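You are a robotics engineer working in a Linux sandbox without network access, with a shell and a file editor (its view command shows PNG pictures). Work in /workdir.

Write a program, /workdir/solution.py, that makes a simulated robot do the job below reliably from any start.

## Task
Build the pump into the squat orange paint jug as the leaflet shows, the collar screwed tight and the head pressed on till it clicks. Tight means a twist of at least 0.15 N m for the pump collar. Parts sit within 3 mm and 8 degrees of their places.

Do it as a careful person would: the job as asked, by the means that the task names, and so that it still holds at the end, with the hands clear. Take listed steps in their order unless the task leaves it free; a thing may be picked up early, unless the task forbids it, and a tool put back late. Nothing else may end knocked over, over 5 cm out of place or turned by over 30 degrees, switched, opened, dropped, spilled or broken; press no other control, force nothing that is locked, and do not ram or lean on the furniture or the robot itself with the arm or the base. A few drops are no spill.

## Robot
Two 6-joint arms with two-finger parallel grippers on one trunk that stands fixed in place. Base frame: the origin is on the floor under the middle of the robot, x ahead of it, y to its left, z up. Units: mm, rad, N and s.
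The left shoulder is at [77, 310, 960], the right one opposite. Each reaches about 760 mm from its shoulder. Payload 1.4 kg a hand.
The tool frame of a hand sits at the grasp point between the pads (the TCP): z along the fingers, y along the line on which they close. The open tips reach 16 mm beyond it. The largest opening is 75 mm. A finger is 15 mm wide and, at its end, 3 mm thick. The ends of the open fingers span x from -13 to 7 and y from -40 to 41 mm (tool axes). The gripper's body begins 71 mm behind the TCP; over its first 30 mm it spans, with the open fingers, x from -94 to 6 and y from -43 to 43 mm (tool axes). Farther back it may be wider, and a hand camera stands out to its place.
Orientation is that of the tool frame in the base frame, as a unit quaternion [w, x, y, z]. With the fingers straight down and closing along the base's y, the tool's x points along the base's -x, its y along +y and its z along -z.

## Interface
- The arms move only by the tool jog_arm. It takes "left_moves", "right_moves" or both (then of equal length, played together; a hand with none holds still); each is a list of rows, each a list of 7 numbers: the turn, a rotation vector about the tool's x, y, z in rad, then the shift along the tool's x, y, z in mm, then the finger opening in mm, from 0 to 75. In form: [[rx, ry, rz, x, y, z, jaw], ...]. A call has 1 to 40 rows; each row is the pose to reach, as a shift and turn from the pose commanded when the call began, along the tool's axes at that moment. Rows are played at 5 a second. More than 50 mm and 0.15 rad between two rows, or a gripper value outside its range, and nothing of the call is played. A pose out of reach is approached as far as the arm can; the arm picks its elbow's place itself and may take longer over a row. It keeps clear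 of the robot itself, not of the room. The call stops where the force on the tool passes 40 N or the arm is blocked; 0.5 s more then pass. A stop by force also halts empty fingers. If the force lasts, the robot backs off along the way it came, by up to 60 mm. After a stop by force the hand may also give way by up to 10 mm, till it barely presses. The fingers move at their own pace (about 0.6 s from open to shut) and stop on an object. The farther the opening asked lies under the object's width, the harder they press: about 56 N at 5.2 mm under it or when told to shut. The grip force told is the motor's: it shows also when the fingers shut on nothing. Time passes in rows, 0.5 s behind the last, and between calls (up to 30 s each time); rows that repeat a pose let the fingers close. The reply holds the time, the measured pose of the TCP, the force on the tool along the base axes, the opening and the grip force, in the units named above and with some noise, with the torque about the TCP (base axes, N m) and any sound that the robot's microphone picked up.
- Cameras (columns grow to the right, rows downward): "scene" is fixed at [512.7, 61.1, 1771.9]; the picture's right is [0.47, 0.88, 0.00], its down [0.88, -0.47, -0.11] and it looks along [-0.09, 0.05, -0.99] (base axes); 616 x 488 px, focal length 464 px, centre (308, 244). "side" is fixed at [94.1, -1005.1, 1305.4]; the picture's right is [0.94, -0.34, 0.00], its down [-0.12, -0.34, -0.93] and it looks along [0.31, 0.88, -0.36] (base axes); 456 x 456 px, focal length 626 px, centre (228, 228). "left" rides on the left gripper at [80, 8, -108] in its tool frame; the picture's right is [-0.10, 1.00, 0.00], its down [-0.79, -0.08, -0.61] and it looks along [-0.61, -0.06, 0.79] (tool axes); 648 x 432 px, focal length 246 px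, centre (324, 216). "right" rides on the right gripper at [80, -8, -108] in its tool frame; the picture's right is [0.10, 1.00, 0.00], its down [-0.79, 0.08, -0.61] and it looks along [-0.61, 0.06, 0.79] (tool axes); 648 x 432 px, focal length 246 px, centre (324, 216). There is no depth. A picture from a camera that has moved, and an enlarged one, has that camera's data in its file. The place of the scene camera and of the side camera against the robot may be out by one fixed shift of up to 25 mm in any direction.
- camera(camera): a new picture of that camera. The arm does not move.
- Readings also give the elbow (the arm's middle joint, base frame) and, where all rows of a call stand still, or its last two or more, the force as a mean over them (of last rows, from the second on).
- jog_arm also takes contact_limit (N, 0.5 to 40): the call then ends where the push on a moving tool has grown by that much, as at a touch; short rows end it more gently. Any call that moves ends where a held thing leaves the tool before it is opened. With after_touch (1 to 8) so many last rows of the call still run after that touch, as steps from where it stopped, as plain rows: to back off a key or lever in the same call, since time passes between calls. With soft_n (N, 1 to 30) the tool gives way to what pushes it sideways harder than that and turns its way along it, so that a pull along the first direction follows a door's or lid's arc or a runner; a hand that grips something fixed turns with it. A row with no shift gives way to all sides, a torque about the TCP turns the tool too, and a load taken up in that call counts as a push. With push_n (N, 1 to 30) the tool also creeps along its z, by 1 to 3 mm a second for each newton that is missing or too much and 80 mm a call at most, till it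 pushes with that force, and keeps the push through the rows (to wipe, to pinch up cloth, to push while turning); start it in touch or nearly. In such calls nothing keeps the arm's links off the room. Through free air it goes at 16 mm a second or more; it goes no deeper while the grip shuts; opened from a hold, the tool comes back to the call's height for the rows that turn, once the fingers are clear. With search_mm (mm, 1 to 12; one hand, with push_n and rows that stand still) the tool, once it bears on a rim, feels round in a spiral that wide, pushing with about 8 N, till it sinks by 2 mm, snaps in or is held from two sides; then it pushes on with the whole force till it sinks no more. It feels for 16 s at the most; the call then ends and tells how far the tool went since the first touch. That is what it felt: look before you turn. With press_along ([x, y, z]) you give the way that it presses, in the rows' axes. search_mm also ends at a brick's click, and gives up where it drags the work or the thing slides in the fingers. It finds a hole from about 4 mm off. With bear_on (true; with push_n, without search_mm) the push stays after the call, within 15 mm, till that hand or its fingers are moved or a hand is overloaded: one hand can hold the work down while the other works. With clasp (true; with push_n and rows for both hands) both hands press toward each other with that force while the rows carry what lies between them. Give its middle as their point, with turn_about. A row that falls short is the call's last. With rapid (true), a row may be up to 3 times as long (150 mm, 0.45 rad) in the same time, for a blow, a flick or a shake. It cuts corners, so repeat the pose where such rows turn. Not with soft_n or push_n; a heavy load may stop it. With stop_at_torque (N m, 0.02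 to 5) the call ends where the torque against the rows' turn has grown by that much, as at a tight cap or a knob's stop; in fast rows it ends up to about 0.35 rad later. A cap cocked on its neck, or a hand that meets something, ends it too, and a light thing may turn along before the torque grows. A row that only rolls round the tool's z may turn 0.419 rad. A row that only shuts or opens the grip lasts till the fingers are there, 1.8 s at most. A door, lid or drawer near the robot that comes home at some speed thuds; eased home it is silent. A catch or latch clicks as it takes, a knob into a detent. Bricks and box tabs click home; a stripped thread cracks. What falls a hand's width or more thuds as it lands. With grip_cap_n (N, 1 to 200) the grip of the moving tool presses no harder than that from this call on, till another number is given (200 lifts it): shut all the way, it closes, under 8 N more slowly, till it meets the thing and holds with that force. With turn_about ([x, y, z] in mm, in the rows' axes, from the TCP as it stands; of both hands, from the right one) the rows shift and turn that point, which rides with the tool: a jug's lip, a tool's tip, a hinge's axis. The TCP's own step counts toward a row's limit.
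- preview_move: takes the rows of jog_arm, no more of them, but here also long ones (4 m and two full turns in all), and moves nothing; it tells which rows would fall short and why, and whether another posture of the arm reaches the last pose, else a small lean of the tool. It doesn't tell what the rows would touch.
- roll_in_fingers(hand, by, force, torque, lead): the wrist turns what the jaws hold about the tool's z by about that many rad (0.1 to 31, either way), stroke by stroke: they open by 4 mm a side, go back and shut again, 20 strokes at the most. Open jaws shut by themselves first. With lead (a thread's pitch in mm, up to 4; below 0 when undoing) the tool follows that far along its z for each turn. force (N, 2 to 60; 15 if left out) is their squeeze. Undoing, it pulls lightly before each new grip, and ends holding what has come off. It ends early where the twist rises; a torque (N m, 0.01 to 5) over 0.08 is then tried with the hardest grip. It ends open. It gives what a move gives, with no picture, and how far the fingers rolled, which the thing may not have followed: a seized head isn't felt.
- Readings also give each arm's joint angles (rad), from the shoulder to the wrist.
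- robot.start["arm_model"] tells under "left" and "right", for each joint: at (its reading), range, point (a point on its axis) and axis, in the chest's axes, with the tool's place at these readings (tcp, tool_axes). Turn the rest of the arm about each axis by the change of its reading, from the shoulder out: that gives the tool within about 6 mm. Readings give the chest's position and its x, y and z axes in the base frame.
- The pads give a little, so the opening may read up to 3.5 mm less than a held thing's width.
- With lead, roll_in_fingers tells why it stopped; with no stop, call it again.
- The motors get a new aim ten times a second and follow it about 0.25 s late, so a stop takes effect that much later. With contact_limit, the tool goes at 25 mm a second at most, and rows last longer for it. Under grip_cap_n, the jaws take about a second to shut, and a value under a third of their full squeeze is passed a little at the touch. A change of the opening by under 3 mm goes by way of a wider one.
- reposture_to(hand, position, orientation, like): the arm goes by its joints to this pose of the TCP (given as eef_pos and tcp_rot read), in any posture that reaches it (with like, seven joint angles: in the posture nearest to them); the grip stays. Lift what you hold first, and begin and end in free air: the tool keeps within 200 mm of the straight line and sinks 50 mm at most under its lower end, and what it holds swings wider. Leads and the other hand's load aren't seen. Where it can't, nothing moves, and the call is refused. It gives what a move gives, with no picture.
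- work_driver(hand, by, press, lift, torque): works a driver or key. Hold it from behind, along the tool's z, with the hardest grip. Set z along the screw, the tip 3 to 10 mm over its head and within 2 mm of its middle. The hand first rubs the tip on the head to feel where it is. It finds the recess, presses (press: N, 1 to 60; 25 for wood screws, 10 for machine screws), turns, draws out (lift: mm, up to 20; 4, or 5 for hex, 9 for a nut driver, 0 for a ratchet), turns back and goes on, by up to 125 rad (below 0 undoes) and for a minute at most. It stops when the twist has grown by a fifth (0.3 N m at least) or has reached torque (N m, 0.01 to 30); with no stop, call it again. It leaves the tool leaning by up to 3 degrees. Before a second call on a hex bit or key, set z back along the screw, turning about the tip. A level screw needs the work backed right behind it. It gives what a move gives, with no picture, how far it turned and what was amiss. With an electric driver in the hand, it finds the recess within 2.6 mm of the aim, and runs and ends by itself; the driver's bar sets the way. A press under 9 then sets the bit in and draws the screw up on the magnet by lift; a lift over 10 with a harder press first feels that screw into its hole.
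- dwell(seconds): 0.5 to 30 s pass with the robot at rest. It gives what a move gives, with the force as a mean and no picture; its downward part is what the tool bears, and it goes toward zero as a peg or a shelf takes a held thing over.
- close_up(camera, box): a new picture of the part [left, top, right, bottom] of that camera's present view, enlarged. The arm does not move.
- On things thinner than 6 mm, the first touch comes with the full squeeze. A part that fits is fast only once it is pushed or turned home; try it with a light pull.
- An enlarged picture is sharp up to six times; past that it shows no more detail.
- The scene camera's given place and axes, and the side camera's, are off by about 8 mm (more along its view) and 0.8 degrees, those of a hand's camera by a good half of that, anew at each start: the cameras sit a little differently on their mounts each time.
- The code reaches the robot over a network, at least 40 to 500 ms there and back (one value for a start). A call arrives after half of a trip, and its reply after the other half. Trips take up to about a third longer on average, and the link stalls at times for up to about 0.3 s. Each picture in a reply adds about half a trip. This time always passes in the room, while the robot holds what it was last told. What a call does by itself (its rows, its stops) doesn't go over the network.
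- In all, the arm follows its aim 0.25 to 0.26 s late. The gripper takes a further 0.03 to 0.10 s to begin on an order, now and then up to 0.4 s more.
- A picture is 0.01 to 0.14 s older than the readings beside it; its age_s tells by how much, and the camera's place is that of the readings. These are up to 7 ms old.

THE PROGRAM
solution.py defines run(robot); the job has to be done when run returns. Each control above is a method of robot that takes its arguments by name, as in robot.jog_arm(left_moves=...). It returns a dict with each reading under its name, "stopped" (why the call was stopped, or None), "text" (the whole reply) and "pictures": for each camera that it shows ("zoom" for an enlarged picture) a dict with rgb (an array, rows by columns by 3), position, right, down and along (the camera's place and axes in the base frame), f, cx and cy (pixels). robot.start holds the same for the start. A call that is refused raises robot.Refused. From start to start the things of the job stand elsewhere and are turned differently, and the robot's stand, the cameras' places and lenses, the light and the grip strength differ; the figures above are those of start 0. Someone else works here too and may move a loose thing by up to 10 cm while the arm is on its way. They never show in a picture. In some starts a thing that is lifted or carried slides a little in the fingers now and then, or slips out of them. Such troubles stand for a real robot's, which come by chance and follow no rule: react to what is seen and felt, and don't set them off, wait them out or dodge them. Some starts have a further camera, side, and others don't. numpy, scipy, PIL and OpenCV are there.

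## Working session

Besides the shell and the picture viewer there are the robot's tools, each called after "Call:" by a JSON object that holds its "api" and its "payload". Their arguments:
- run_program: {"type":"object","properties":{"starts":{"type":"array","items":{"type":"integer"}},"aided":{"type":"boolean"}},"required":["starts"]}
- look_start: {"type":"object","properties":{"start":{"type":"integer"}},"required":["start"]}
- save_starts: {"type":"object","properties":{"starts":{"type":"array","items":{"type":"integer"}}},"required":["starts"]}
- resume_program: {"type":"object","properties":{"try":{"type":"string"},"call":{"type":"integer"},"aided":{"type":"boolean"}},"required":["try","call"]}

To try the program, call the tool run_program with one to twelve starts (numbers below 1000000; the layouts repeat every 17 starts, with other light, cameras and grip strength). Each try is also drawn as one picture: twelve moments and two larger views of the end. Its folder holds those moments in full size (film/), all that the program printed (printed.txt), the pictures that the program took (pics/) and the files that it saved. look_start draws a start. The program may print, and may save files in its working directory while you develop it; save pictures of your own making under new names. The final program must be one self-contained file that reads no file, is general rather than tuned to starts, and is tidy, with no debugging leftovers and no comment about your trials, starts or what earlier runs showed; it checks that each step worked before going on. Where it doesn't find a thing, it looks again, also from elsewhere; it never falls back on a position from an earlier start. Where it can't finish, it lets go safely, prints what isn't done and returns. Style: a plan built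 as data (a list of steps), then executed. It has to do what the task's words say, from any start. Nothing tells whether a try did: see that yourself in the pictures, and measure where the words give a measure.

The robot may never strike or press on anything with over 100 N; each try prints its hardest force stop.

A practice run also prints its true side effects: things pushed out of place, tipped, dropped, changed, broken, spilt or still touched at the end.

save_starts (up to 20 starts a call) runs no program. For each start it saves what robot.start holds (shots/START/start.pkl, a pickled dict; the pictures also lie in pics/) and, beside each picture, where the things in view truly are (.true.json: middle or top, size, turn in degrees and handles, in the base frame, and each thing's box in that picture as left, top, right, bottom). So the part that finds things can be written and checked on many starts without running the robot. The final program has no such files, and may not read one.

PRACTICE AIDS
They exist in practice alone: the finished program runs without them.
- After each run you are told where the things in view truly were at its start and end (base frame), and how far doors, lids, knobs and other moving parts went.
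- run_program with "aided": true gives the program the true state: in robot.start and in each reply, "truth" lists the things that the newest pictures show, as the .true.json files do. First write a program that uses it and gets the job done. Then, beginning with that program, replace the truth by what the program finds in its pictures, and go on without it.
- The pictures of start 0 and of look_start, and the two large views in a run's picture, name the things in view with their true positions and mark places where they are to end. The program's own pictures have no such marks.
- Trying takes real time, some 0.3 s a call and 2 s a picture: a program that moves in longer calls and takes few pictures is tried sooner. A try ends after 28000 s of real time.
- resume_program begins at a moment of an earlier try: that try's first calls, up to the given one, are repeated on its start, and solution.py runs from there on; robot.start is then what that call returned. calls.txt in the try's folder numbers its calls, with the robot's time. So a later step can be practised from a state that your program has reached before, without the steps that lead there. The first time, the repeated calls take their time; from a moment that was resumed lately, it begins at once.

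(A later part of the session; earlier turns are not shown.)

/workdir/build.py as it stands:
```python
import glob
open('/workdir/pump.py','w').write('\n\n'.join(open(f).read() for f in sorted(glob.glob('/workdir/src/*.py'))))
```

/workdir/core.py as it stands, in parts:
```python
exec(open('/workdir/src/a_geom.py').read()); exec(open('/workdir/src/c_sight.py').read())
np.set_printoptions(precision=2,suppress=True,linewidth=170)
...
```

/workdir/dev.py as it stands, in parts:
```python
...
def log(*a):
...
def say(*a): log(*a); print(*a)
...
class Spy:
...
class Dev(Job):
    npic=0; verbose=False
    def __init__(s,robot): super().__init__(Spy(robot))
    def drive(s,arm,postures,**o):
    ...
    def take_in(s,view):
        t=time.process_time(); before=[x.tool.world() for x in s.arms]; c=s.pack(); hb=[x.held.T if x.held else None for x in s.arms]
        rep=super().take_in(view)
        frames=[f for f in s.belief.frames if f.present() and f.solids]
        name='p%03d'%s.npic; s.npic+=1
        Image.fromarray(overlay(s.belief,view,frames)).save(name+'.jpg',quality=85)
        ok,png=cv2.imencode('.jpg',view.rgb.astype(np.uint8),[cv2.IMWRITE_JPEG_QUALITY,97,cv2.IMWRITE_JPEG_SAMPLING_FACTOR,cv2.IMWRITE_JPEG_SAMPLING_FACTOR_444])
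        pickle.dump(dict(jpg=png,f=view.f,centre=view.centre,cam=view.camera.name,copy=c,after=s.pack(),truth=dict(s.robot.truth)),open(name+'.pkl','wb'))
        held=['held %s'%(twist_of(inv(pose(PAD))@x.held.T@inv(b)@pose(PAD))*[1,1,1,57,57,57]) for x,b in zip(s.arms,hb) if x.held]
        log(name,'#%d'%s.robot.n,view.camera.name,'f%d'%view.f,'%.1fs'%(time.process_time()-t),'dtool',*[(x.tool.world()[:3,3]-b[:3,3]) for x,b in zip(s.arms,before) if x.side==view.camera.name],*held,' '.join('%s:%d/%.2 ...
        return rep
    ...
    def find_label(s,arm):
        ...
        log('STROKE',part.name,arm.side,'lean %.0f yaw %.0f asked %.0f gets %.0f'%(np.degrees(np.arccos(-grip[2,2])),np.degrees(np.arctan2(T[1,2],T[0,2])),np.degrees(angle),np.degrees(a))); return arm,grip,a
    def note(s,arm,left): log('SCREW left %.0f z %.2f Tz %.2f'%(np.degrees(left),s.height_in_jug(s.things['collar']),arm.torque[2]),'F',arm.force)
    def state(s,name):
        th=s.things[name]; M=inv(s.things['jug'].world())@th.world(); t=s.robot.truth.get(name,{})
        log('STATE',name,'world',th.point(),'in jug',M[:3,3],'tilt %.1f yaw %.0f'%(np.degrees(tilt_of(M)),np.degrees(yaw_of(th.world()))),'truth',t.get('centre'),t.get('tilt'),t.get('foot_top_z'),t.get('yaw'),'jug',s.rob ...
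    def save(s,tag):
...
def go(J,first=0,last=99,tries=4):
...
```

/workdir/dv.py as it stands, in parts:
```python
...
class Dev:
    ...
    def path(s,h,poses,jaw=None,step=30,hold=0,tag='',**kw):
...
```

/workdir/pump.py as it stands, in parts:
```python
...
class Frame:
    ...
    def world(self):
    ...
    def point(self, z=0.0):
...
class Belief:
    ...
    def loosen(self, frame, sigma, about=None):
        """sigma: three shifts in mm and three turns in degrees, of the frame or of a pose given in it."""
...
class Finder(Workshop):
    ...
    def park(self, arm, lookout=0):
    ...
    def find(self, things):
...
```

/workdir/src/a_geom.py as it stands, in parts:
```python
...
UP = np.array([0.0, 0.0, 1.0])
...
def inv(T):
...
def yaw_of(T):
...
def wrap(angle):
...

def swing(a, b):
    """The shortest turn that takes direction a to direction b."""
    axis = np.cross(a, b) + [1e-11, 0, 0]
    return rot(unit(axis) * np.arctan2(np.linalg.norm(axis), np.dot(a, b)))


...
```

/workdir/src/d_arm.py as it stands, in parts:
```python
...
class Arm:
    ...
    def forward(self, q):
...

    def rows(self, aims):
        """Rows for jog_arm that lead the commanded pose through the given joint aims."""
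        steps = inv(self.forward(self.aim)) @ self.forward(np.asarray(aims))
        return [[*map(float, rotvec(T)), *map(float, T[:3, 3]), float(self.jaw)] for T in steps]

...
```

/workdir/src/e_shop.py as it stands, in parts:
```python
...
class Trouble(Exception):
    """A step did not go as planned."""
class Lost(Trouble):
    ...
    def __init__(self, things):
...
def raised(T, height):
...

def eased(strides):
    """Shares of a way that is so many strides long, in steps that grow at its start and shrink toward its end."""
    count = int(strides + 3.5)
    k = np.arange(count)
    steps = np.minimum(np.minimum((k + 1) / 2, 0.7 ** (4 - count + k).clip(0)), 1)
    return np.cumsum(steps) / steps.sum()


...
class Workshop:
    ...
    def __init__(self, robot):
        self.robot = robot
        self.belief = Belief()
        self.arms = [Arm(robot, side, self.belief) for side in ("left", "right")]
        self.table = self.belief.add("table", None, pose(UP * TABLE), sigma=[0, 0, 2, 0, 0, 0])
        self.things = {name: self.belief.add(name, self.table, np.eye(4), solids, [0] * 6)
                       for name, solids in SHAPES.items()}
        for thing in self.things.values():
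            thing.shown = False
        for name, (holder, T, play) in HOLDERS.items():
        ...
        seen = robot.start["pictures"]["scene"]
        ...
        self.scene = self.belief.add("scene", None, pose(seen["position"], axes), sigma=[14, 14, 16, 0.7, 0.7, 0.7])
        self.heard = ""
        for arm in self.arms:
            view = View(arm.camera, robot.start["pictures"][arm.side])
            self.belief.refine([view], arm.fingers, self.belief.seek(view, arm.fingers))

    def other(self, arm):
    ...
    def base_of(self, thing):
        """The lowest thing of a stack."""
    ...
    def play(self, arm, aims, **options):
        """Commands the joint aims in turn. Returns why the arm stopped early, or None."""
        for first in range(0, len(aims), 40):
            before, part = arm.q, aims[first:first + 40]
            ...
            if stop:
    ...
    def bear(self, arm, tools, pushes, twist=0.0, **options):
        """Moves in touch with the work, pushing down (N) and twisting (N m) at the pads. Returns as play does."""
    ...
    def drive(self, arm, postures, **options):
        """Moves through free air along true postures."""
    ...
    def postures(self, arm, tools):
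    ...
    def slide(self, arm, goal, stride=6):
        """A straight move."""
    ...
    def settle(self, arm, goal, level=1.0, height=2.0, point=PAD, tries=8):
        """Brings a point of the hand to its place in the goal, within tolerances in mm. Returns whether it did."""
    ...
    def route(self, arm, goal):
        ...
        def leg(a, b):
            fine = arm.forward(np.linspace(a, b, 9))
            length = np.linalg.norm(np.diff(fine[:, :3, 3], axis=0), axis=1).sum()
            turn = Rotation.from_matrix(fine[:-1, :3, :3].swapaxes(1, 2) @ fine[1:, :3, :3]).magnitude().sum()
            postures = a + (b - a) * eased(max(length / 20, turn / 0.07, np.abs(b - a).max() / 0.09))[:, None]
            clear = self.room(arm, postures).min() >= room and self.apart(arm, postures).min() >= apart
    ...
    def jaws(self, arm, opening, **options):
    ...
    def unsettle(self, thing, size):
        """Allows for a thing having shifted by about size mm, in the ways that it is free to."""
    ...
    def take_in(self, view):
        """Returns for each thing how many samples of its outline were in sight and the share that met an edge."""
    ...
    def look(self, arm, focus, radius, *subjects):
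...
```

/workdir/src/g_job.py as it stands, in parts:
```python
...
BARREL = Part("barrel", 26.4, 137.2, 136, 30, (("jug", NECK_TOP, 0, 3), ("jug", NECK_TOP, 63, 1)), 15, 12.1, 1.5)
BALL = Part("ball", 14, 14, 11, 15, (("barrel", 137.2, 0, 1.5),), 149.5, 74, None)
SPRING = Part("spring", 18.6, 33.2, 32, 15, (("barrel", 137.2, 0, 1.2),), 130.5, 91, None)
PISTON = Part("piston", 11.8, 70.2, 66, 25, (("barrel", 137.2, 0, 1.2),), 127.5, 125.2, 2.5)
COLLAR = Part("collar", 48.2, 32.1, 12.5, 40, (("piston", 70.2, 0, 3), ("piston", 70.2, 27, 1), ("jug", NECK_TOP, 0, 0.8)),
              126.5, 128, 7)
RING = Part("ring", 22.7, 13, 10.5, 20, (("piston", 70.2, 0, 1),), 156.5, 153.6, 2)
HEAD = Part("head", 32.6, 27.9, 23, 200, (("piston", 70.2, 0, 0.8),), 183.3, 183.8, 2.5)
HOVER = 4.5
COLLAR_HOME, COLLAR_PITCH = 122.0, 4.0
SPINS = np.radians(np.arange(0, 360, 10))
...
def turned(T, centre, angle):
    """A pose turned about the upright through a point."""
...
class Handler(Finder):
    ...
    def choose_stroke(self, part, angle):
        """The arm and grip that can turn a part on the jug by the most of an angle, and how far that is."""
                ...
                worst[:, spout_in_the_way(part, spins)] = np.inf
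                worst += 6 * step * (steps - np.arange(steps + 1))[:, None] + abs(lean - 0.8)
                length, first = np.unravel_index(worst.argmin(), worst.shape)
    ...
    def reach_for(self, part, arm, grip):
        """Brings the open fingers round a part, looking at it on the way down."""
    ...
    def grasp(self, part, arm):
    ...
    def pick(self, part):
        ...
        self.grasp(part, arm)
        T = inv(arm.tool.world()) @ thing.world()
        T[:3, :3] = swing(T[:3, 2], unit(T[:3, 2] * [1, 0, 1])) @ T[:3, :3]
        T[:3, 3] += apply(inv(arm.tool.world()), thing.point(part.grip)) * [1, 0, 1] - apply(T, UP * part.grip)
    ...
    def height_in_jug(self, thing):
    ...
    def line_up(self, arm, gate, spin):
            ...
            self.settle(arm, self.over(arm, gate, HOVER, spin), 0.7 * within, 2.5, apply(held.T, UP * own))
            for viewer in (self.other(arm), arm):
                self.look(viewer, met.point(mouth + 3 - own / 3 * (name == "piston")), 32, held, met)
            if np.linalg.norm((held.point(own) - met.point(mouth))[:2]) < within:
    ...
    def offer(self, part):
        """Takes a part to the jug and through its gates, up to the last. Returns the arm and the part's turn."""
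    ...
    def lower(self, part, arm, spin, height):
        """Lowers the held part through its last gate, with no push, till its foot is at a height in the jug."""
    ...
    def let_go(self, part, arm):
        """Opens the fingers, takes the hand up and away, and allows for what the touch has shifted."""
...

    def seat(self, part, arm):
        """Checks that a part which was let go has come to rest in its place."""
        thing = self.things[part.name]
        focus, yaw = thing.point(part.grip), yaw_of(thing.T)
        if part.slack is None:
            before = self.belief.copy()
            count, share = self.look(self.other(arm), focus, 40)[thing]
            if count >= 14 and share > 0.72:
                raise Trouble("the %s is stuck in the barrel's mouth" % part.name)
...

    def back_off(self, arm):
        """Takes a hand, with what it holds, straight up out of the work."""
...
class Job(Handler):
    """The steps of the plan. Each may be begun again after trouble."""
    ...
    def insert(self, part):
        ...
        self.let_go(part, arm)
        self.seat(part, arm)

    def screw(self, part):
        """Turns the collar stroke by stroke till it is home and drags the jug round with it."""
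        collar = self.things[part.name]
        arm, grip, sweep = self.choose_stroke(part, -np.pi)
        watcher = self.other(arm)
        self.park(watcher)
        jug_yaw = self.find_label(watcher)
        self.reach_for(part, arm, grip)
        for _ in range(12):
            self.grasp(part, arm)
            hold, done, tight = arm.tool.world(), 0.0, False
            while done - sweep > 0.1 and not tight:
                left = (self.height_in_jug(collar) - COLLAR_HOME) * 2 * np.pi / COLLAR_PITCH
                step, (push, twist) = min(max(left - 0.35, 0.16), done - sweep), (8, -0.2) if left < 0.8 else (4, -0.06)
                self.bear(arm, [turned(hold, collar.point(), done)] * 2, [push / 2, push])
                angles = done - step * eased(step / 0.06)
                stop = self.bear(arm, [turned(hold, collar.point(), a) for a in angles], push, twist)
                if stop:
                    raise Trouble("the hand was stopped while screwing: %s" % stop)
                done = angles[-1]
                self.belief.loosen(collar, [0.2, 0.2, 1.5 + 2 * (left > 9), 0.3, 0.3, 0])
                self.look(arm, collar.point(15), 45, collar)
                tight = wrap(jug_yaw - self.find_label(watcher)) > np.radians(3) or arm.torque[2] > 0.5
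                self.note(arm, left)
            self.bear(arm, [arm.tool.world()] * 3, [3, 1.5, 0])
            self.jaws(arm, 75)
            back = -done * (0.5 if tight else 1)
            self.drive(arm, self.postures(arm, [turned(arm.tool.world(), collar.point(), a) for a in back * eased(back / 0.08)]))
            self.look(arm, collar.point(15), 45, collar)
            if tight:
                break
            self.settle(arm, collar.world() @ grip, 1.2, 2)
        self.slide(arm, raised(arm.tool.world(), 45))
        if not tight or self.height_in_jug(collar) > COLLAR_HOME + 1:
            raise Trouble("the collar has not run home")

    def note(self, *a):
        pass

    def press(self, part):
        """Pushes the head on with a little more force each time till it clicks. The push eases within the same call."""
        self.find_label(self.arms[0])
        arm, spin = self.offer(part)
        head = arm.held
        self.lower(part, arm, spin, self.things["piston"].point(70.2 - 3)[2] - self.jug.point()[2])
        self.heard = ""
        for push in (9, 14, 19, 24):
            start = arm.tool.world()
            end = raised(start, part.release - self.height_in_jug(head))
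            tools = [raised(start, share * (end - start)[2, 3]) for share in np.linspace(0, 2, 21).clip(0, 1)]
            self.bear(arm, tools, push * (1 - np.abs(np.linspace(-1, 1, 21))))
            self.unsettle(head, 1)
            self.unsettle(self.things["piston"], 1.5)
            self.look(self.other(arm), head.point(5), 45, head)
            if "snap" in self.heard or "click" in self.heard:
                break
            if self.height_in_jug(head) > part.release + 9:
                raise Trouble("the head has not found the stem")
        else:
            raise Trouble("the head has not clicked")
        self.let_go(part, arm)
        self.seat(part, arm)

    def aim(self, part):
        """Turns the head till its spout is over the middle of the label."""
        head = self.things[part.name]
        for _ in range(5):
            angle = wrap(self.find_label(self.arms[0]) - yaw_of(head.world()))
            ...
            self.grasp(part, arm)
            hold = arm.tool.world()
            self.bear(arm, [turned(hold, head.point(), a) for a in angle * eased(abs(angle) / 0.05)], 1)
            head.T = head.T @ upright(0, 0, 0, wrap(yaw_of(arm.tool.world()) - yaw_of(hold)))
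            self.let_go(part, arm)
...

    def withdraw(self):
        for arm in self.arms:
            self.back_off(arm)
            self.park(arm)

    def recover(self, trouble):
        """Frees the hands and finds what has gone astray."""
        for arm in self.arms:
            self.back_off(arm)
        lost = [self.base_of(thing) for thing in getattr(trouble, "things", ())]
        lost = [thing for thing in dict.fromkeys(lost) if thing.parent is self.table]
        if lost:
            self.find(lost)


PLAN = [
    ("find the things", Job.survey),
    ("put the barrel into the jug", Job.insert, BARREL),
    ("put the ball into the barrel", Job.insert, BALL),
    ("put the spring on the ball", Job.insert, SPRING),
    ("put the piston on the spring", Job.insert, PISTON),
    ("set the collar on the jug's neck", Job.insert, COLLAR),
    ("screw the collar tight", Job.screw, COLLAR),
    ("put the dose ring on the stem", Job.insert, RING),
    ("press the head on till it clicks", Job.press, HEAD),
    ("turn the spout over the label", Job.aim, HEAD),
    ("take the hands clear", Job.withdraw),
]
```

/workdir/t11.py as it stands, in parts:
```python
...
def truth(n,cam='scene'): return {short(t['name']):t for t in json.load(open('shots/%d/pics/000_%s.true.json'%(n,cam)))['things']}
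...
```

Call:
{"api": "run_program", "payload": {"starts": [2,5], "aided": true}}

```text
start 2: the program crashed; ended at 159 s after 63 calls; force stops 0; side effects: pump jug is still touched; picture: runs/029_start2/film.png
truly, at the start (base frame, mm): squat paint jug middle [601.0, -59.0, 807.0], turned -59.0 degrees; pump barrel middle [483.0, 197.0, 820.0], turned -71.0 degrees; valve ball middle [456.0, 108.0, 761.0], turned -161.0 degrees; pump spring middle [508.0, 126.0, 769.0], turned -161.0 degrees; pump piston middle [431.0, 179.0, 787.0], turned -161.0 degrees; dose ring middle [445.0, -314.0, 746.0], turned 158.0 degrees; pump collar middle [460.0, -72.0, 756.0], turned -90.0 degrees; pump head middle [505.0, -241.0, 776.0], turned -6.0 degrees; drying board middle [471.0, 156.0, 787.0], turned -71.0 degrees; peg block middle [505.0, -234.0, 758.0], turned -96.0 degrees
truly, at the end (base frame, mm): squat paint jug middle [598.0, -58.0, 807.0], turned -98.0 degrees; pump barrel middle [483.0, 197.0, 820.0], turned -71.0 degrees; valve ball middle [456.0, 108.0, 761.0], turned -161.0 degrees; pump spring middle [508.0, 126.0, 769.0], turned -161.0 degrees; pump piston middle [431.0, 179.0, 787.0], turned -161.0 degrees; dose ring middle [445.0, -314.0, 746.0], turned 158.0 degrees; pump collar middle [460.0, -72.0, 756.0], turned -90.0 degrees; pump head middle [505.0, -241.0, 776.0], turned -6.0 degrees; pump leaflet middle [794.0, -50.0, 873.0], turned -90.0 degrees; peg block middle [505.0, -234.0, 758.0], turned -96.0 degrees; drying board middle [471.0, 156.0, 787.0], turned -71.0 degrees
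 Tz 0.12 axis 0.13 F [-0.9 -1.   1. ] None
turn -1.18 -0.80 push 0 {} went 0.37 Tz0 0.12 Tz -0.06 axis -0.08 F [-1.8  0.5 -0.4] None
turn -0.81 -0.40 push 0 {} went 0.41 Tz0 -0.06 Tz -0.07 axis -0.10 F [-2.8 -1.4  0.4] None
turn -0.41 0.00 push 0 {} went 0.40 Tz0 -0.07 Tz -0.10 axis -0.10 F [ 0.3 -0.1  0.4] None
turn -0.01 -0.40 push 5 {} went -0.37 Tz0 -0.07 Tz 0.07 axis 0.09 F [ 1.8 -0.2  2.9] None
turn -0.38 -0.80 push 5 {} went -0.39 Tz0 -0.13 Tz 0.23 axis 0.23 F [2.4 0.9 4.4] None
turn -0.77 -1.20 push 5 {} went -0.40 Tz0 -0.06 Tz 0.21 axis 0.23 F [-1.9 -1.   6.4] None
turn -1.17 -0.80 push 5 {} went 0.35 Tz0 -0.02 Tz -0.14 axis -0.16 F [-4.4 -1.5  6.6] None
turn -0.82 -0.40 push 5 {} went 0.39 Tz0 0.03 Tz -0.20 axis -0.23 F [-2.1  0.5  5.3] None
turn -0.44 0.00 push 5 {} went 0.42 Tz0 0.13 Tz -0.13 axis -0.16 F [-2.7  0.4  6.1] None
turn -0.01 -0.40 push 10 {} went -0.38 Tz0 -0.01 Tz 0.23 axis 0.26 F [2.5 0.  8.3] None
turn -0.40 -0.80 push 10 {} went -0.36 Tz0 -0.05 Tz 0.12 axis 0.12 F [ 1.1 -0.1  0.4] stopped in row 18 (right hand): the arm was blocke
Traceback (most recent call last):
  File "solution.py", line 21, in run
    for b in(-.4,-.8,-1.2,-.8,-.4,0): a=turn(a,b,push)
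                                        ~~~~^^^^^^^^^^
  File "solution.py", line 10, in turn
    if push: J.bear(arm,[turned(hold,c,a0)]*2,[push/2,push])
             ~~~~~~^^^^^^^^^^^^^^^^^^^^^^^^^^^^^^^^^^^^^^^^^
  File "/workdir/dev.py", line 44, in bear
    goal=tools[-1]; p0=arm.tool.point(); r=super().bear(arm,tools,pushes,*a,**o)
                                           ~~~~~~~~~~~~^^^^^^^^^^^^^^^^^^^^^^^^^
  File "/workdir/pump.py", line 994, in bear
    return self.play(arm, np.r_[aims, aims[-1:]], **options)
           ~~~~~~~~~^^^^^^^^^^^^^^^^^^^^^^^^^^^^^^^^^^^^^^^^
  File "/workdir/pump.py", line 961, in play
    reply = self.robot.jog_arm(**{arm.side + "_moves": arm.rows(part)}, **options)
  File "/workdir/dev.py", line 30, in g
    rep=f(**kw); s.n+=1; s.note(rep); s.last=rep; s.t=rep.get('t',s.t)
Refused: row 1 steps farther than a row can; nothing moved

start 5: the program crashed; ended at 170 s after 62 calls; force stops 0; side effects: pump jug is still touched; picture: runs/029_start5/film.png
truly, at the start (base frame, mm): squat paint jug middle [555.0, -93.0, 807.0], turned -116.0 degrees; pump barrel middle [507.0, 103.0, 820.0], turned -93.0 degrees; valve ball middle [448.0, 32.0, 761.0], turned 177.0 degrees; pump spring middle [503.0, 29.0, 769.0], turned 177.0 degrees; pump piston middle [452.0, 107.0, 787.0], turned 177.0 degrees; dose ring middle [427.0, -298.0, 746.0], turned -175.0 degrees; pump collar middle [437.0, -189.0, 756.0], turned -74.0 degrees; pump head middle [570.0, -241.0, 776.0], turned -18.0 degrees; drying board middle [480.0, 70.0, 787.0], turned -93.0 degrees; peg block middle [572.0, -235.0, 758.0], turned -108.0 degrees
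truly, at the end (base frame, mm): squat paint jug middle [563.0, -106.0, 807.0], turned -117.0 degrees; pump barrel middle [507.0, 103.0, 820.0], turned -93.0 degrees; valve ball middle [448.0, 32.0, 761.0], turned 177.0 degrees; pump spring middle [503.0, 29.0, 769.0], turned 177.0 degrees; pump piston middle [452.0, 107.0, 787.0], turned 177.0 degrees; dose ring middle [427.0, -298.0, 746.0], turned -175.0 degrees; pump collar middle [437.0, -189.0, 756.0], turned -74.0 degrees; pump head middle [570.0, -241.0, 776.0], turned -18.0 degrees; peg block middle [572.0, -235.0, 758.0], turned -108.0 degrees; pump leaflet middle [757.0, -85.0, 873.0], turned -92.0 degrees; drying board middle [480.0, 70.0, 787.0], turned -93.0 degrees
z -0.17 axis -0.21 F [-6.8 -1.6 -0.1] None
turn 0.00 -0.40 push 5 {} went -0.37 Tz0 -0.07 Tz 0.16 axis 0.17 F [1.9 0.4 4.7] None
turn -0.37 -0.80 push 5 {} went -0.40 Tz0 -0.07 Tz 0.21 axis 0.20 F [2.2 1.8 3.9] None
turn -0.77 -1.20 push 5 {} went -0.41 Tz0 -0.10 Tz 0.18 axis 0.19 F [-2.2 -1.2  5.2] None
turn -1.17 -0.80 push 5 {} went 0.34 Tz0 -0.12 Tz -0.25 axis -0.28 F [-3.5 -0.6  6.5] None
turn -0.83 -0.40 push 5 {} went 0.40 Tz0 0.13 Tz -0.18 axis -0.20 F [-2.1 -0.8  5.1] None
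turn -0.43 0.00 push 5 {} went 0.43 Tz0 0.10 Tz -0.16 axis -0.19 F [-2.9 -0.4  4.3] None
turn -0.01 -0.40 push 10 {} went -0.36 Tz0 0.12 Tz 0.28 axis 0.31 F [ 2.1 -1.7 10.2] None
turn -0.38 -0.80 push 10 {} went -0.39 Tz0 -0.06 Tz 0.26 axis 0.27 F [-0.6 -1.3  8.9] None
turn -0.77 -1.20 push 10 {} went -0.39 Tz0 -0.03 Tz 0.29 axis 0.31 F [-3.  -1.9 10.2] None
turn -1.16 -0.80 push 10 {} went 0.32 Tz0 -0.23 Tz -0.35 axis -0.37 F [-3.4 -0.6 11.8] None
turn -0.83 -0.40 push 10 {} went 0.39 Tz0 0.12 Tz -0.22 axis -0.25 F [-2.8 -2.4 10.2] None
turn -0.44 0.00 push 10 {} went 0.43 Tz0 0.17 Tz -0.24 axis -0.29 F [-2.3 -2.1 10.4] None
Traceback (most recent call last):
  File "solution.py", line 24, in run
    a=turn(a,a+.08,push); a=turn(a,a-.35,push,stop_at_torque=tq)
  File "solution.py", line 10, in turn
    if push: J.bear(arm,[turned(hold,c,a0)]*2,[push/2,push])
             ~~~~~~^^^^^^^^^^^^^^^^^^^^^^^^^^^^^^^^^^^^^^^^^
  File "/workdir/dev.py", line 44, in bear
    goal=tools[-1]; p0=arm.tool.point(); r=super().bear(arm,tools,pushes,*a,**o)
                                           ~~~~~~~~~~~~^^^^^^^^^^^^^^^^^^^^^^^^^
  File "/workdir/pump.py", line 994, in bear
    return self.play(arm, np.r_[aims, aims[-1:]], **options)
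           ~~~~~~~~~^^^^^^^^^^^^^^^^^^^^^^^^^^^^^^^^^^^^^^^^
  File "/workdir/pump.py", line 961, in play
    reply = self.robot.jog_arm(**{arm.side + "_moves": arm.rows(part)}, **options)
  File "/workdir/dev.py", line 30, in g
    rep=f(**kw); s.n+=1; s.note(rep); s.last=rep; s.t=rep.get('t',s.t)
Refused: row 1 steps farther than a row can; nothing moved
```

```bash
cd /workdir && for r in runs/029_start2 runs/029_start5; do grep "^turn\|STROKE\|SPOT" $r/dev.log | cut -c1-150; echo; done
```

```text
SPOT jug scene True [606.2 -58.2 740. ] yaw 0 [601.0, -59.0, 807.0]
SPOT board scene True [479.3 154.9 740.1] yaw -71 [471.0, 156.0, 787.0]
SPOT collar scene True [466.7 -72.1 740.1] yaw 0 [460.0, -72.0, 756.0]
SPOT ring scene True [ 449.2 -314.1  740.1] yaw 0 [445.0, -314.0, 746.0]
SPOT block scene True [ 509.9 -232.9  740.1] yaw -96 [505.0, -234.0, 758.0]
STROKE jug right lean 65 yaw 80 asked -109 gets -109
turn 0.00 -0.40 push 0 {} went -0.40 Tz0 0.00 Tz 0.03 axis 0.05 F [ 2.6  0.4 -2.1] None
turn -0.40 -0.80 push 0 {} went -0.39 Tz0 0.03 Tz 0.02 axis 0.04 F [ 2.9 -0.4 -0.6] None
turn -0.79 -1.20 push 0 {} went -0.40 Tz0 0.02 Tz 0.02 axis 0.04 F [-2.3 -2.1  1.4] None
turn -1.19 -0.80 push 0 {} went 0.40 Tz0 0.02 Tz -0.03 axis -0.04 F [-3.3 -0.4  0.7] None
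turn -0.79 -0.40 push 0 {} went 0.39 Tz0 -0.03 Tz -0.08 axis -0.09 F [-3.4 -1.7  0.5] None
turn -0.40 0.00 push 0 {} went 0.40 Tz0 -0.08 Tz -0.03 axis -0.06 F [-4.5 -0.6  0.5] None
turn 0.00 -0.40 push 0 {} went -0.38 Tz0 -0.01 Tz 0.17 axis 0.20 F [ 3.9 -0.2  0.9] None
turn -0.38 -0.80 push 0 {} went -0.40 Tz0 0.17 Tz 0.14 axis 0.14 F [0.8 0.7 0.1] None
turn -0.78 -1.20 push 0 {} went -0.41 Tz0 0.14 Tz 0.12 axis 0.13 F [-0.9 -1.   1. ] None
turn -1.18 -0.80 push 0 {} went 0.37 Tz0 0.12 Tz -0.06 axis -0.08 F [-1.8  0.5 -0.4] None
turn -0.81 -0.40 push 0 {} went 0.41 Tz0 -0.06 Tz -0.07 axis -0.10 F [-2.8 -1.4  0.4] None
turn -0.41 0.00 push 0 {} went 0.40 Tz0 -0.07 Tz -0.10 axis -0.10 F [ 0.3 -0.1  0.4] None
turn -0.01 -0.40 push 5 {} went -0.37 Tz0 -0.07 Tz 0.07 axis 0.09 F [ 1.8 -0.2  2.9] None
turn -0.38 -0.80 push 5 {} went -0.39 Tz0 -0.13 Tz 0.23 axis 0.23 F [2.4 0.9 4.4] None
turn -0.77 -1.20 push 5 {} went -0.40 Tz0 -0.06 Tz 0.21 axis 0.23 F [-1.9 -1.   6.4] None
turn -1.17 -0.80 push 5 {} went 0.35 Tz0 -0.02 Tz -0.14 axis -0.16 F [-4.4 -1.5  6.6] None
turn -0.82 -0.40 push 5 {} went 0.39 Tz0 0.03 Tz -0.20 axis -0.23 F [-2.1  0.5  5.3] None
turn -0.44 0.00 push 5 {} went 0.42 Tz0 0.13 Tz -0.13 axis -0.16 F [-2.7  0.4  6.1] None
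turn -0.01 -0.40 push 10 {} went -0.38 Tz0 -0.01 Tz 0.23 axis 0.26 F [2.5 0.  8.3] None
turn -0.40 -0.80 push 10 {} went -0.36 Tz0 -0.05 Tz 0.12 axis 0.12 F [ 1.1 -0.1  0.4] stopped in row 18 (right hand): the arm was blocke

SPOT jug scene True [556.8 -88.2 740.3] yaw -0 [555.0, -93.0, 807.0]
SPOT board scene True [482.5  75.5 740.4] yaw -93 [480.0, 70.0, 787.0]
SPOT collar scene True [ 438.8 -183.9  740.4] yaw -0 [437.0, -189.0, 756.0]
SPOT ring scene True [ 428.3 -292.2  740.4] yaw -0 [427.0, -298.0, 746.0]
SPOT block scene True [ 573.6 -229.6  740.4] yaw -108 [572.0, -235.0, 758.0]
STROKE jug right lean 45 yaw 80 asked -109 gets -109
turn 0.00 -0.40 push 0 {} went -0.41 Tz0 0.02 Tz 0.02 axis 0.04 F [ 4.6  1.  -0.3] None
turn -0.41 -0.80 push 0 {} went -0.40 Tz0 0.02 Tz 0.00 axis -0.00 F [ 3.1  1.9 -0.8] None
turn -0.81 -1.20 push 0 {} went -0.40 Tz0 0.00 Tz 0.03 axis 0.04 F [-1.5 -1.   0. ] None
turn -1.21 -0.80 push 0 {} went 0.41 Tz0 0.03 Tz -0.05 axis -0.05 F [-2.2  0.1 -0.5] None
turn -0.80 -0.40 push 0 {} went 0.40 Tz0 -0.05 Tz -0.04 axis -0.05 F [-3.3 -1.  -1.1] None
turn -0.41 0.00 push 0 {} went 0.40 Tz0 -0.04 Tz -0.02 axis -0.04 F [-3.3 -0.3  0.3] None
turn 0.00 -0.40 push 0 {} went -0.37 Tz0 0.07 Tz 0.17 axis 0.18 F [ 3.6  1.5 -0.3] None
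turn -0.37 -0.80 push 0 {} went -0.41 Tz0 0.17 Tz 0.14 axis 0.14 F [ 4.1  1.3 -1. ] None
turn -0.78 -1.20 push 0 {} went -0.41 Tz0 0.14 Tz 0.18 axis 0.18 F [-1.7 -1.4  0.7] None
turn -1.19 -0.80 push 0 {} went 0.37 Tz0 0.18 Tz -0.20 axis -0.22 F [-3.5 -0.8 -0.1] None
turn -0.82 -0.40 push 0 {} went 0.41 Tz0 -0.20 Tz -0.07 axis -0.09 F [-2.7  0.2 -0.6] None
turn -0.41 0.00 push 0 {} went 0.41 Tz0 -0.07 Tz -0.17 axis -0.21 F [-6.8 -1.6 -0.1] None
turn 0.00 -0.40 push 5 {} went -0.37 Tz0 -0.07 Tz 0.16 axis 0.17 F [1.9 0.4 4.7] None
turn -0.37 -0.80 push 5 {} went -0.40 Tz0 -0.07 Tz 0.21 axis 0.20 F [2.2 1.8 3.9] None
turn -0.77 -1.20 push 5 {} went -0.41 Tz0 -0.10 Tz 0.18 axis 0.19 F [-2.2 -1.2  5.2] None
turn -1.17 -0.80 push 5 {} went 0.34 Tz0 -0.12 Tz -0.25 axis -0.28 F [-3.5 -0.6  6.5] None
turn -0.83 -0.40 push 5 {} went 0.40 Tz0 0.13 Tz -0.18 axis -0.20 F [-2.1 -0.8  5.1] None
turn -0.43 0.00 push 5 {} went 0.43 Tz0 0.10 Tz -0.16 axis -0.19 F [-2.9 -0.4  4.3] None
turn -0.01 -0.40 push 10 {} went -0.36 Tz0 0.12 Tz 0.28 axis 0.31 F [ 2.1 -1.7 10.2] None
turn -0.38 -0.80 push 10 {} went -0.39 Tz0 -0.06 Tz 0.26 axis 0.27 F [-0.6 -1.3  8.9] None
turn -0.77 -1.20 push 10 {} went -0.39 Tz0 -0.03 Tz 0.29 axis 0.31 F [-3.  -1.9 10.2] None
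turn -1.16 -0.80 push 10 {} went 0.32 Tz0 -0.23 Tz -0.35 axis -0.37 F [-3.4 -0.6 11.8] None
turn -0.83 -0.40 push 10 {} went 0.39 Tz0 0.12 Tz -0.22 axis -0.25 F [-2.8 -2.4 10.2] None
turn -0.44 0.00 push 10 {} went 0.43 Tz0 0.17 Tz -0.24 axis -0.29 F [-2.3 -2.1 10.4] None
```

```bash
cd /workdir
python3 - <<'E'
p='src/d_arm.py'; s=open(p).read()
s=s.replace('''    def rows(self, aims):''','''    def paced(self, aims):
        """The aims, with more between them where a step would be too long for a row."""
        aims = np.r_[[self.aim], aims]
        shifts, turns = strides(self.forward(aims))
        counts = np.maximum(shifts / 42, turns / 0.125).astype(int) + 1
        return np.concatenate([np.linspace(a, b, count + 1)[1:] for a, b, count in zip(aims, aims[1:], counts)])

    def rows(self, aims):''')
open(p,'w').write(s)
p='src/a_geom.py'; s=open(p).read()
s=s.replace('''def swing(a, b):''','''def strides(poses):
    """The distances and the angles between one pose and the next."""
    turns = Rotation.from_matrix(poses[:-1, :3, :3].swapaxes(1, 2) @ poses[1:, :3, :3]).magnitude()
    return np.linalg.norm(np.diff(poses[:, :3, 3], axis=0), axis=1), turns


def swing(a, b):''')
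open(p,'w').write(s)
p='src/e_shop.py'; s=open(p).read()
s=s.replace('''def eased(strides):
    """Shares of a way that is so many strides long, in steps that grow at its start and shrink toward its end."""
    count = int(strides + 3.5)''','''def eased(length):
    """Shares of a way that is so many strides long, in steps that grow at its start and shrink toward its end."""
    count = int(length + 3.5)''')
s=s.replace('''        for first in range(0, len(aims), 40):''','''        aims = arm.paced(aims)
        for first in range(0, len(aims), 40):''')
s=s.replace('''            fine = arm.forward(np.linspace(a, b, 9))
            length = np.linalg.norm(np.diff(fine[:, :3, 3], axis=0), axis=1).sum()
            turn = Rotation.from_matrix(fine[:-1, :3, :3].swapaxes(1, 2) @ fine[1:, :3, :3]).magnitude().sum()
''','''            length, turn = np.sum(strides(arm.forward(np.linspace(a, b, 9))), axis=1)
''')
s=s.replace('''        self.heard = ""
        for arm in self.arms:''','''        self.heard = ""
        self.homes = {}
        for arm in self.arms:''')
open(p,'w').write(s)

p='src/g_job.py'; s=open(p).read()
s=s.replace("COLLAR_HOME, COLLAR_PITCH = 122.0, 4.0","COLLAR_HOME, COLLAR_PITCH, TIGHT = 121.9, 4.0, 0.15\nTRIES = 5")
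s=s.replace("worst += 6 * step *","worst += 3 * step *")
s=s.replace('''        T = inv(arm.tool.world()) @ thing.world()
        T[:3, :3] = swing''','''        self.homes.setdefault(thing, (thing.parent, thing.T))
        T = inv(arm.tool.world()) @ thing.world()
        T[:3, :3] = swing''')
a=s.index('    def back_off(self, arm):')
s=s[:a]+'''    def turn(self, arm, thing, angle, push):
        """Turns the gripped thing about its upright while pushing it down."""
        hold = arm.tool.world()
        angles = np.r_[0, 0, angle * eased(abs(angle) / 0.06)]
        pushes = np.minimum(np.arange(1, len(angles) + 1) / 2, 1) * push
        stop = self.bear(arm, [turned(hold, thing.point(), a) for a in angles], pushes)
        if stop:
            raise Trouble("the hand was stopped while turning the %s: %s" % (thing.name, stop))

    def ease(self, arm, opening):
        """Takes the push off a hand and opens it."""
        self.bear(arm, [arm.tool.world()] * 3, [3, 1.5, 0])
        self.jaws(arm, opening)

'''+s[a:]
a=s.index('    def screw(self, part):'); b=s.index('    def press(self, part):')
s=s[:a]+'''    def screw(self, part):
        """Turns the collar stroke by stroke till it is all but home."""
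        collar = self.things[part.name]
        arm, grip, sweep = self.choose_stroke(part, -2.0)
        self.park(self.other(arm))
        self.reach_for(part, arm, grip)
        for _ in range(16):
            above = self.height_in_jug(collar) - COLLAR_HOME
            angle = np.clip(0.3 - above * 2 * np.pi / COLLAR_PITCH, sweep, -0.2)
            self.grasp(part, arm)
            self.turn(arm, collar, angle, 6)
            self.ease(arm, 75)
            self.belief.loosen(collar, [0.2, 0.2, 1.5 + 2 * (above > 6), 0.3, 0.3, 0])
            self.unsettle(self.jug, 1)
            self.look(arm, collar.point(15), 45, collar)
            if self.height_in_jug(collar) < COLLAR_HOME + 0.5:
                return self.slide(arm, raised(arm.tool.world(), 45))
            start = collar.world() @ grip
            self.drive(arm, self.postures(arm, [turned(start, collar.point(), a) for a in angle * (1 - eased(-angle / 0.08))]))
            self.look(arm, collar.point(15), 45, collar)
            self.settle(arm, collar.world() @ grip, 1.2, 2)
        raise Trouble("the collar does not run home")

    def tighten(self, part):
        """Twists the collar in short pulls while pressing the jug on the table, till the jug has to turn with it.

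        A bare jug gives way at about 0.1 N m; each newton of push adds 0.014 N m to that.
        """
        collar = self.things[part.name]
        arm, grip, sweep = self.choose_stroke(part, -1.0)
        watcher = self.other(arm)
        self.park(watcher)
        yaw = self.find_label(watcher)
        self.reach_for(part, arm, grip)
        self.grasp(part, arm)
        hold, dragged = arm.tool.world(), 0.0
        shares = np.r_[np.zeros(5), np.linspace(0, 1, 8), np.ones(6)]
        pushes = np.r_[np.linspace(6, 18, 5), np.full(10, 18), np.linspace(15, 7, 4)]
        for pull in range(max(round(-sweep / 0.2), 2)):
            self.bear(arm, [turned(hold, collar.point(), -0.2 * (pull + share)) for share in shares], pushes)
            twist, before, yaw = arm.torque[2], yaw, self.find_label(watcher)
            slip = np.degrees(wrap(before - yaw))
            dragged += slip * (slip > 5)
            self.note(twist, slip)
            if dragged and (twist > TIGHT or dragged > 14):
                break
        self.ease(arm, 75)
        self.belief.loosen(collar, [0.1, 0.1, 0.5, 0.2, 0.2, 0])
        self.unsettle(self.jug, 1.5)
        self.look(arm, collar.point(15), 45, collar)
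        self.slide(arm, raised(arm.tool.world(), 45))
        if not dragged or self.height_in_jug(collar) > COLLAR_HOME + 1:
            raise Trouble("the collar is not tight")

    def note(self, *a):
        pass

'''+s[b:]
a=s.index('    def press(self, part):'); b=s.index('    def aim(self, part):')
s=s[:a]+'''    def press(self, part):
        """Pushes the head on with a little more force each time till it clicks. The push eases within the same call."""
        head = self.things[part.name]
        if not self.clicked():
            self.find_label(self.arms[0])
            arm, spin = self.offer(part)
            self.lower(part, arm, spin, self.things["piston"].point(70.2 - 3)[2] - self.jug.point()[2])
            self.heard = ""
            for push in (9, 14, 19, 24):
                start, depth = arm.tool.world(), self.height_in_jug(head) - part.release
                tools = [raised(start, -depth * share) for share in np.linspace(0, 2, 21).clip(0, 1)]
                self.bear(arm, tools, push * (1 - np.abs(np.linspace(-1, 1, 21))))
                if self.clicked():
                    break
                self.unsettle(head, 1)
                self.unsettle(self.things["piston"], 1.5)
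                self.look(self.other(arm), head.point(5), 45, head)
                if self.height_in_jug(head) > part.release + 9:
                    raise Trouble("the head has not found the stem")
            else:
                raise Trouble("the head has not clicked")
            self.let_go(part, arm)
        self.seat(part)

    def clicked(self):
        return "snap" in self.heard and self.things["head"] in self.homes

'''+s[b:]
s=s.replace('''            hold = arm.tool.world()
            self.bear(arm, [turned(hold, head.point(), a) for a in angle * eased(abs(angle) / 0.05)], 1)
''','''            hold = arm.tool.world()
            self.turn(arm, head, angle, 1)
''')
s=s.replace("self.seat(part, arm)","self.seat(part)")
s=s.replace('''    def seat(self, part, arm):''','''    def seat(self, part):''')
s=s.replace('''            count, share = self.look(self.other(arm), focus, 40)[thing]
''','''            count, share = self.look(viewers[0], focus, 40)[thing]
''')
s=s.replace('''        focus, yaw = thing.point(part.grip), yaw_of(thing.T)
''','''        focus, yaw = thing.point(part.grip), yaw_of(thing.T)
        viewers = sorted(self.arms, key=lambda arm: -np.linalg.norm(arm.tool.point() - focus))
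''')
s=s.replace("        for viewer in (self.other(arm), arm):\n            self.look(viewer, thing.point(part.height - 15)","        for viewer in viewers:\n            self.look(viewer, thing.point(part.height - 15)")
a=s.index('    def withdraw(self):')
s=s[:a]+'''    def withdraw(self):
        for arm in self.arms:
            self.back_off(arm)
            self.park(arm)

    def recover(self, trouble):
        """Frees the hands and finds what has gone astray."""
        for arm in self.arms:
            self.back_off(arm)
        lost = [self.base_of(thing) for thing in getattr(trouble, "things", ())]
        lost = [thing for thing in dict.fromkeys(lost) if thing.parent is self.table]
        if lost:
            self.find(lost)

    def attempt(self, step, *arguments):
        """Carries out a step, beginning it anew after trouble. Returns the last trouble if it cannot be done."""
        trouble = None
        for _ in range(TRIES):
            try:
                if trouble:
                    self.recover(trouble)
                step(self, *arguments)
                return None
            except (Trouble, self.robot.Refused) as error:
                trouble = error
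                self.troubled(error)
        return trouble

    def troubled(self, error):
        pass


PLAN = [
    ("find the things", Job.survey),
    ("put the barrel into the jug", Job.insert, BARREL),
    ("put the ball into the barrel", Job.insert, BALL),
    ("put the spring on the ball", Job.insert, SPRING),
    ("put the piston on the spring", Job.insert, PISTON),
    ("set the collar on the jug's neck", Job.insert, COLLAR),
    ("screw the collar down", Job.screw, COLLAR),
    ("tighten the collar", Job.tighten, COLLAR),
    ("put the dose ring on the stem", Job.insert, RING),
    ("press the head on till it clicks", Job.press, HEAD),
    ("turn the spout over the label", Job.aim, HEAD),
    ("take the hands clear", Job.withdraw),
]
'''
open(p,'w').write(s)

p='dev.py'; s=open(p).read()
a=s.index('    def note(s,arm,left)'); b=s.index('    def state(s,name)')
s=s[:a]+'''    def note(s,twist,slip): log('PULL Tz %.2f slip %.1f'%(twist,slip))
    def troubled(s,e): say('TROUBLE call',s.robot.n,'pic',s.npic,repr(e)[:200])
    def check_truth(s):
        for k,t in s.robot.truth.items():
            c=np.array(t.get('centre',[0,0,0]),float); o=s.seen.get(k)
            if o is not None and np.linalg.norm(c-o)>12 and not (k in s.things and s.things[k].parent in [a.tool for a in s.arms]): log('  TRUTH moved',k,o,'->',c,'tilt',t.get('tilt'))
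            s.seen[k]=c
'''+s[b:]
s=s.replace("def __init__(s,robot): super().__init__(Spy(robot))","def __init__(s,robot): s.seen={}; super().__init__(Spy(robot))")
s=s.replace("        rep=super().take_in(view)\n","        rep=super().take_in(view); s.check_truth()\n")
a=s.index('def go(')
s=s[:a]+'''def go(J,first=0,last=99):
    t0=time.time()
    for k,(title,step,*args) in list(enumerate(PLAN))[first:last+1]:
        log('=====',k,title)
        if J.attempt(step,*args):
            say('GAVE UP at',title); return
        if args: J.state(args[0].name)
        J.save(str(k)); log('DONE',k,'call',J.robot.n,'t',J.robot.t,'real %.0f'%(time.time()-t0))
    say('finished: calls',J.robot.n,'t',J.robot.t,'real %.0f'%(time.time()-t0))
'''
open(p,'w').write(s)
E
python3 build.py && python3 -c "import dev" && cat > solution.py <<'E'
import sys; sys.path.insert(0,'/workdir')
from dev import *
def run(robot):
    J=Dev(robot); go(J)
E
```

```text
(no output)
```

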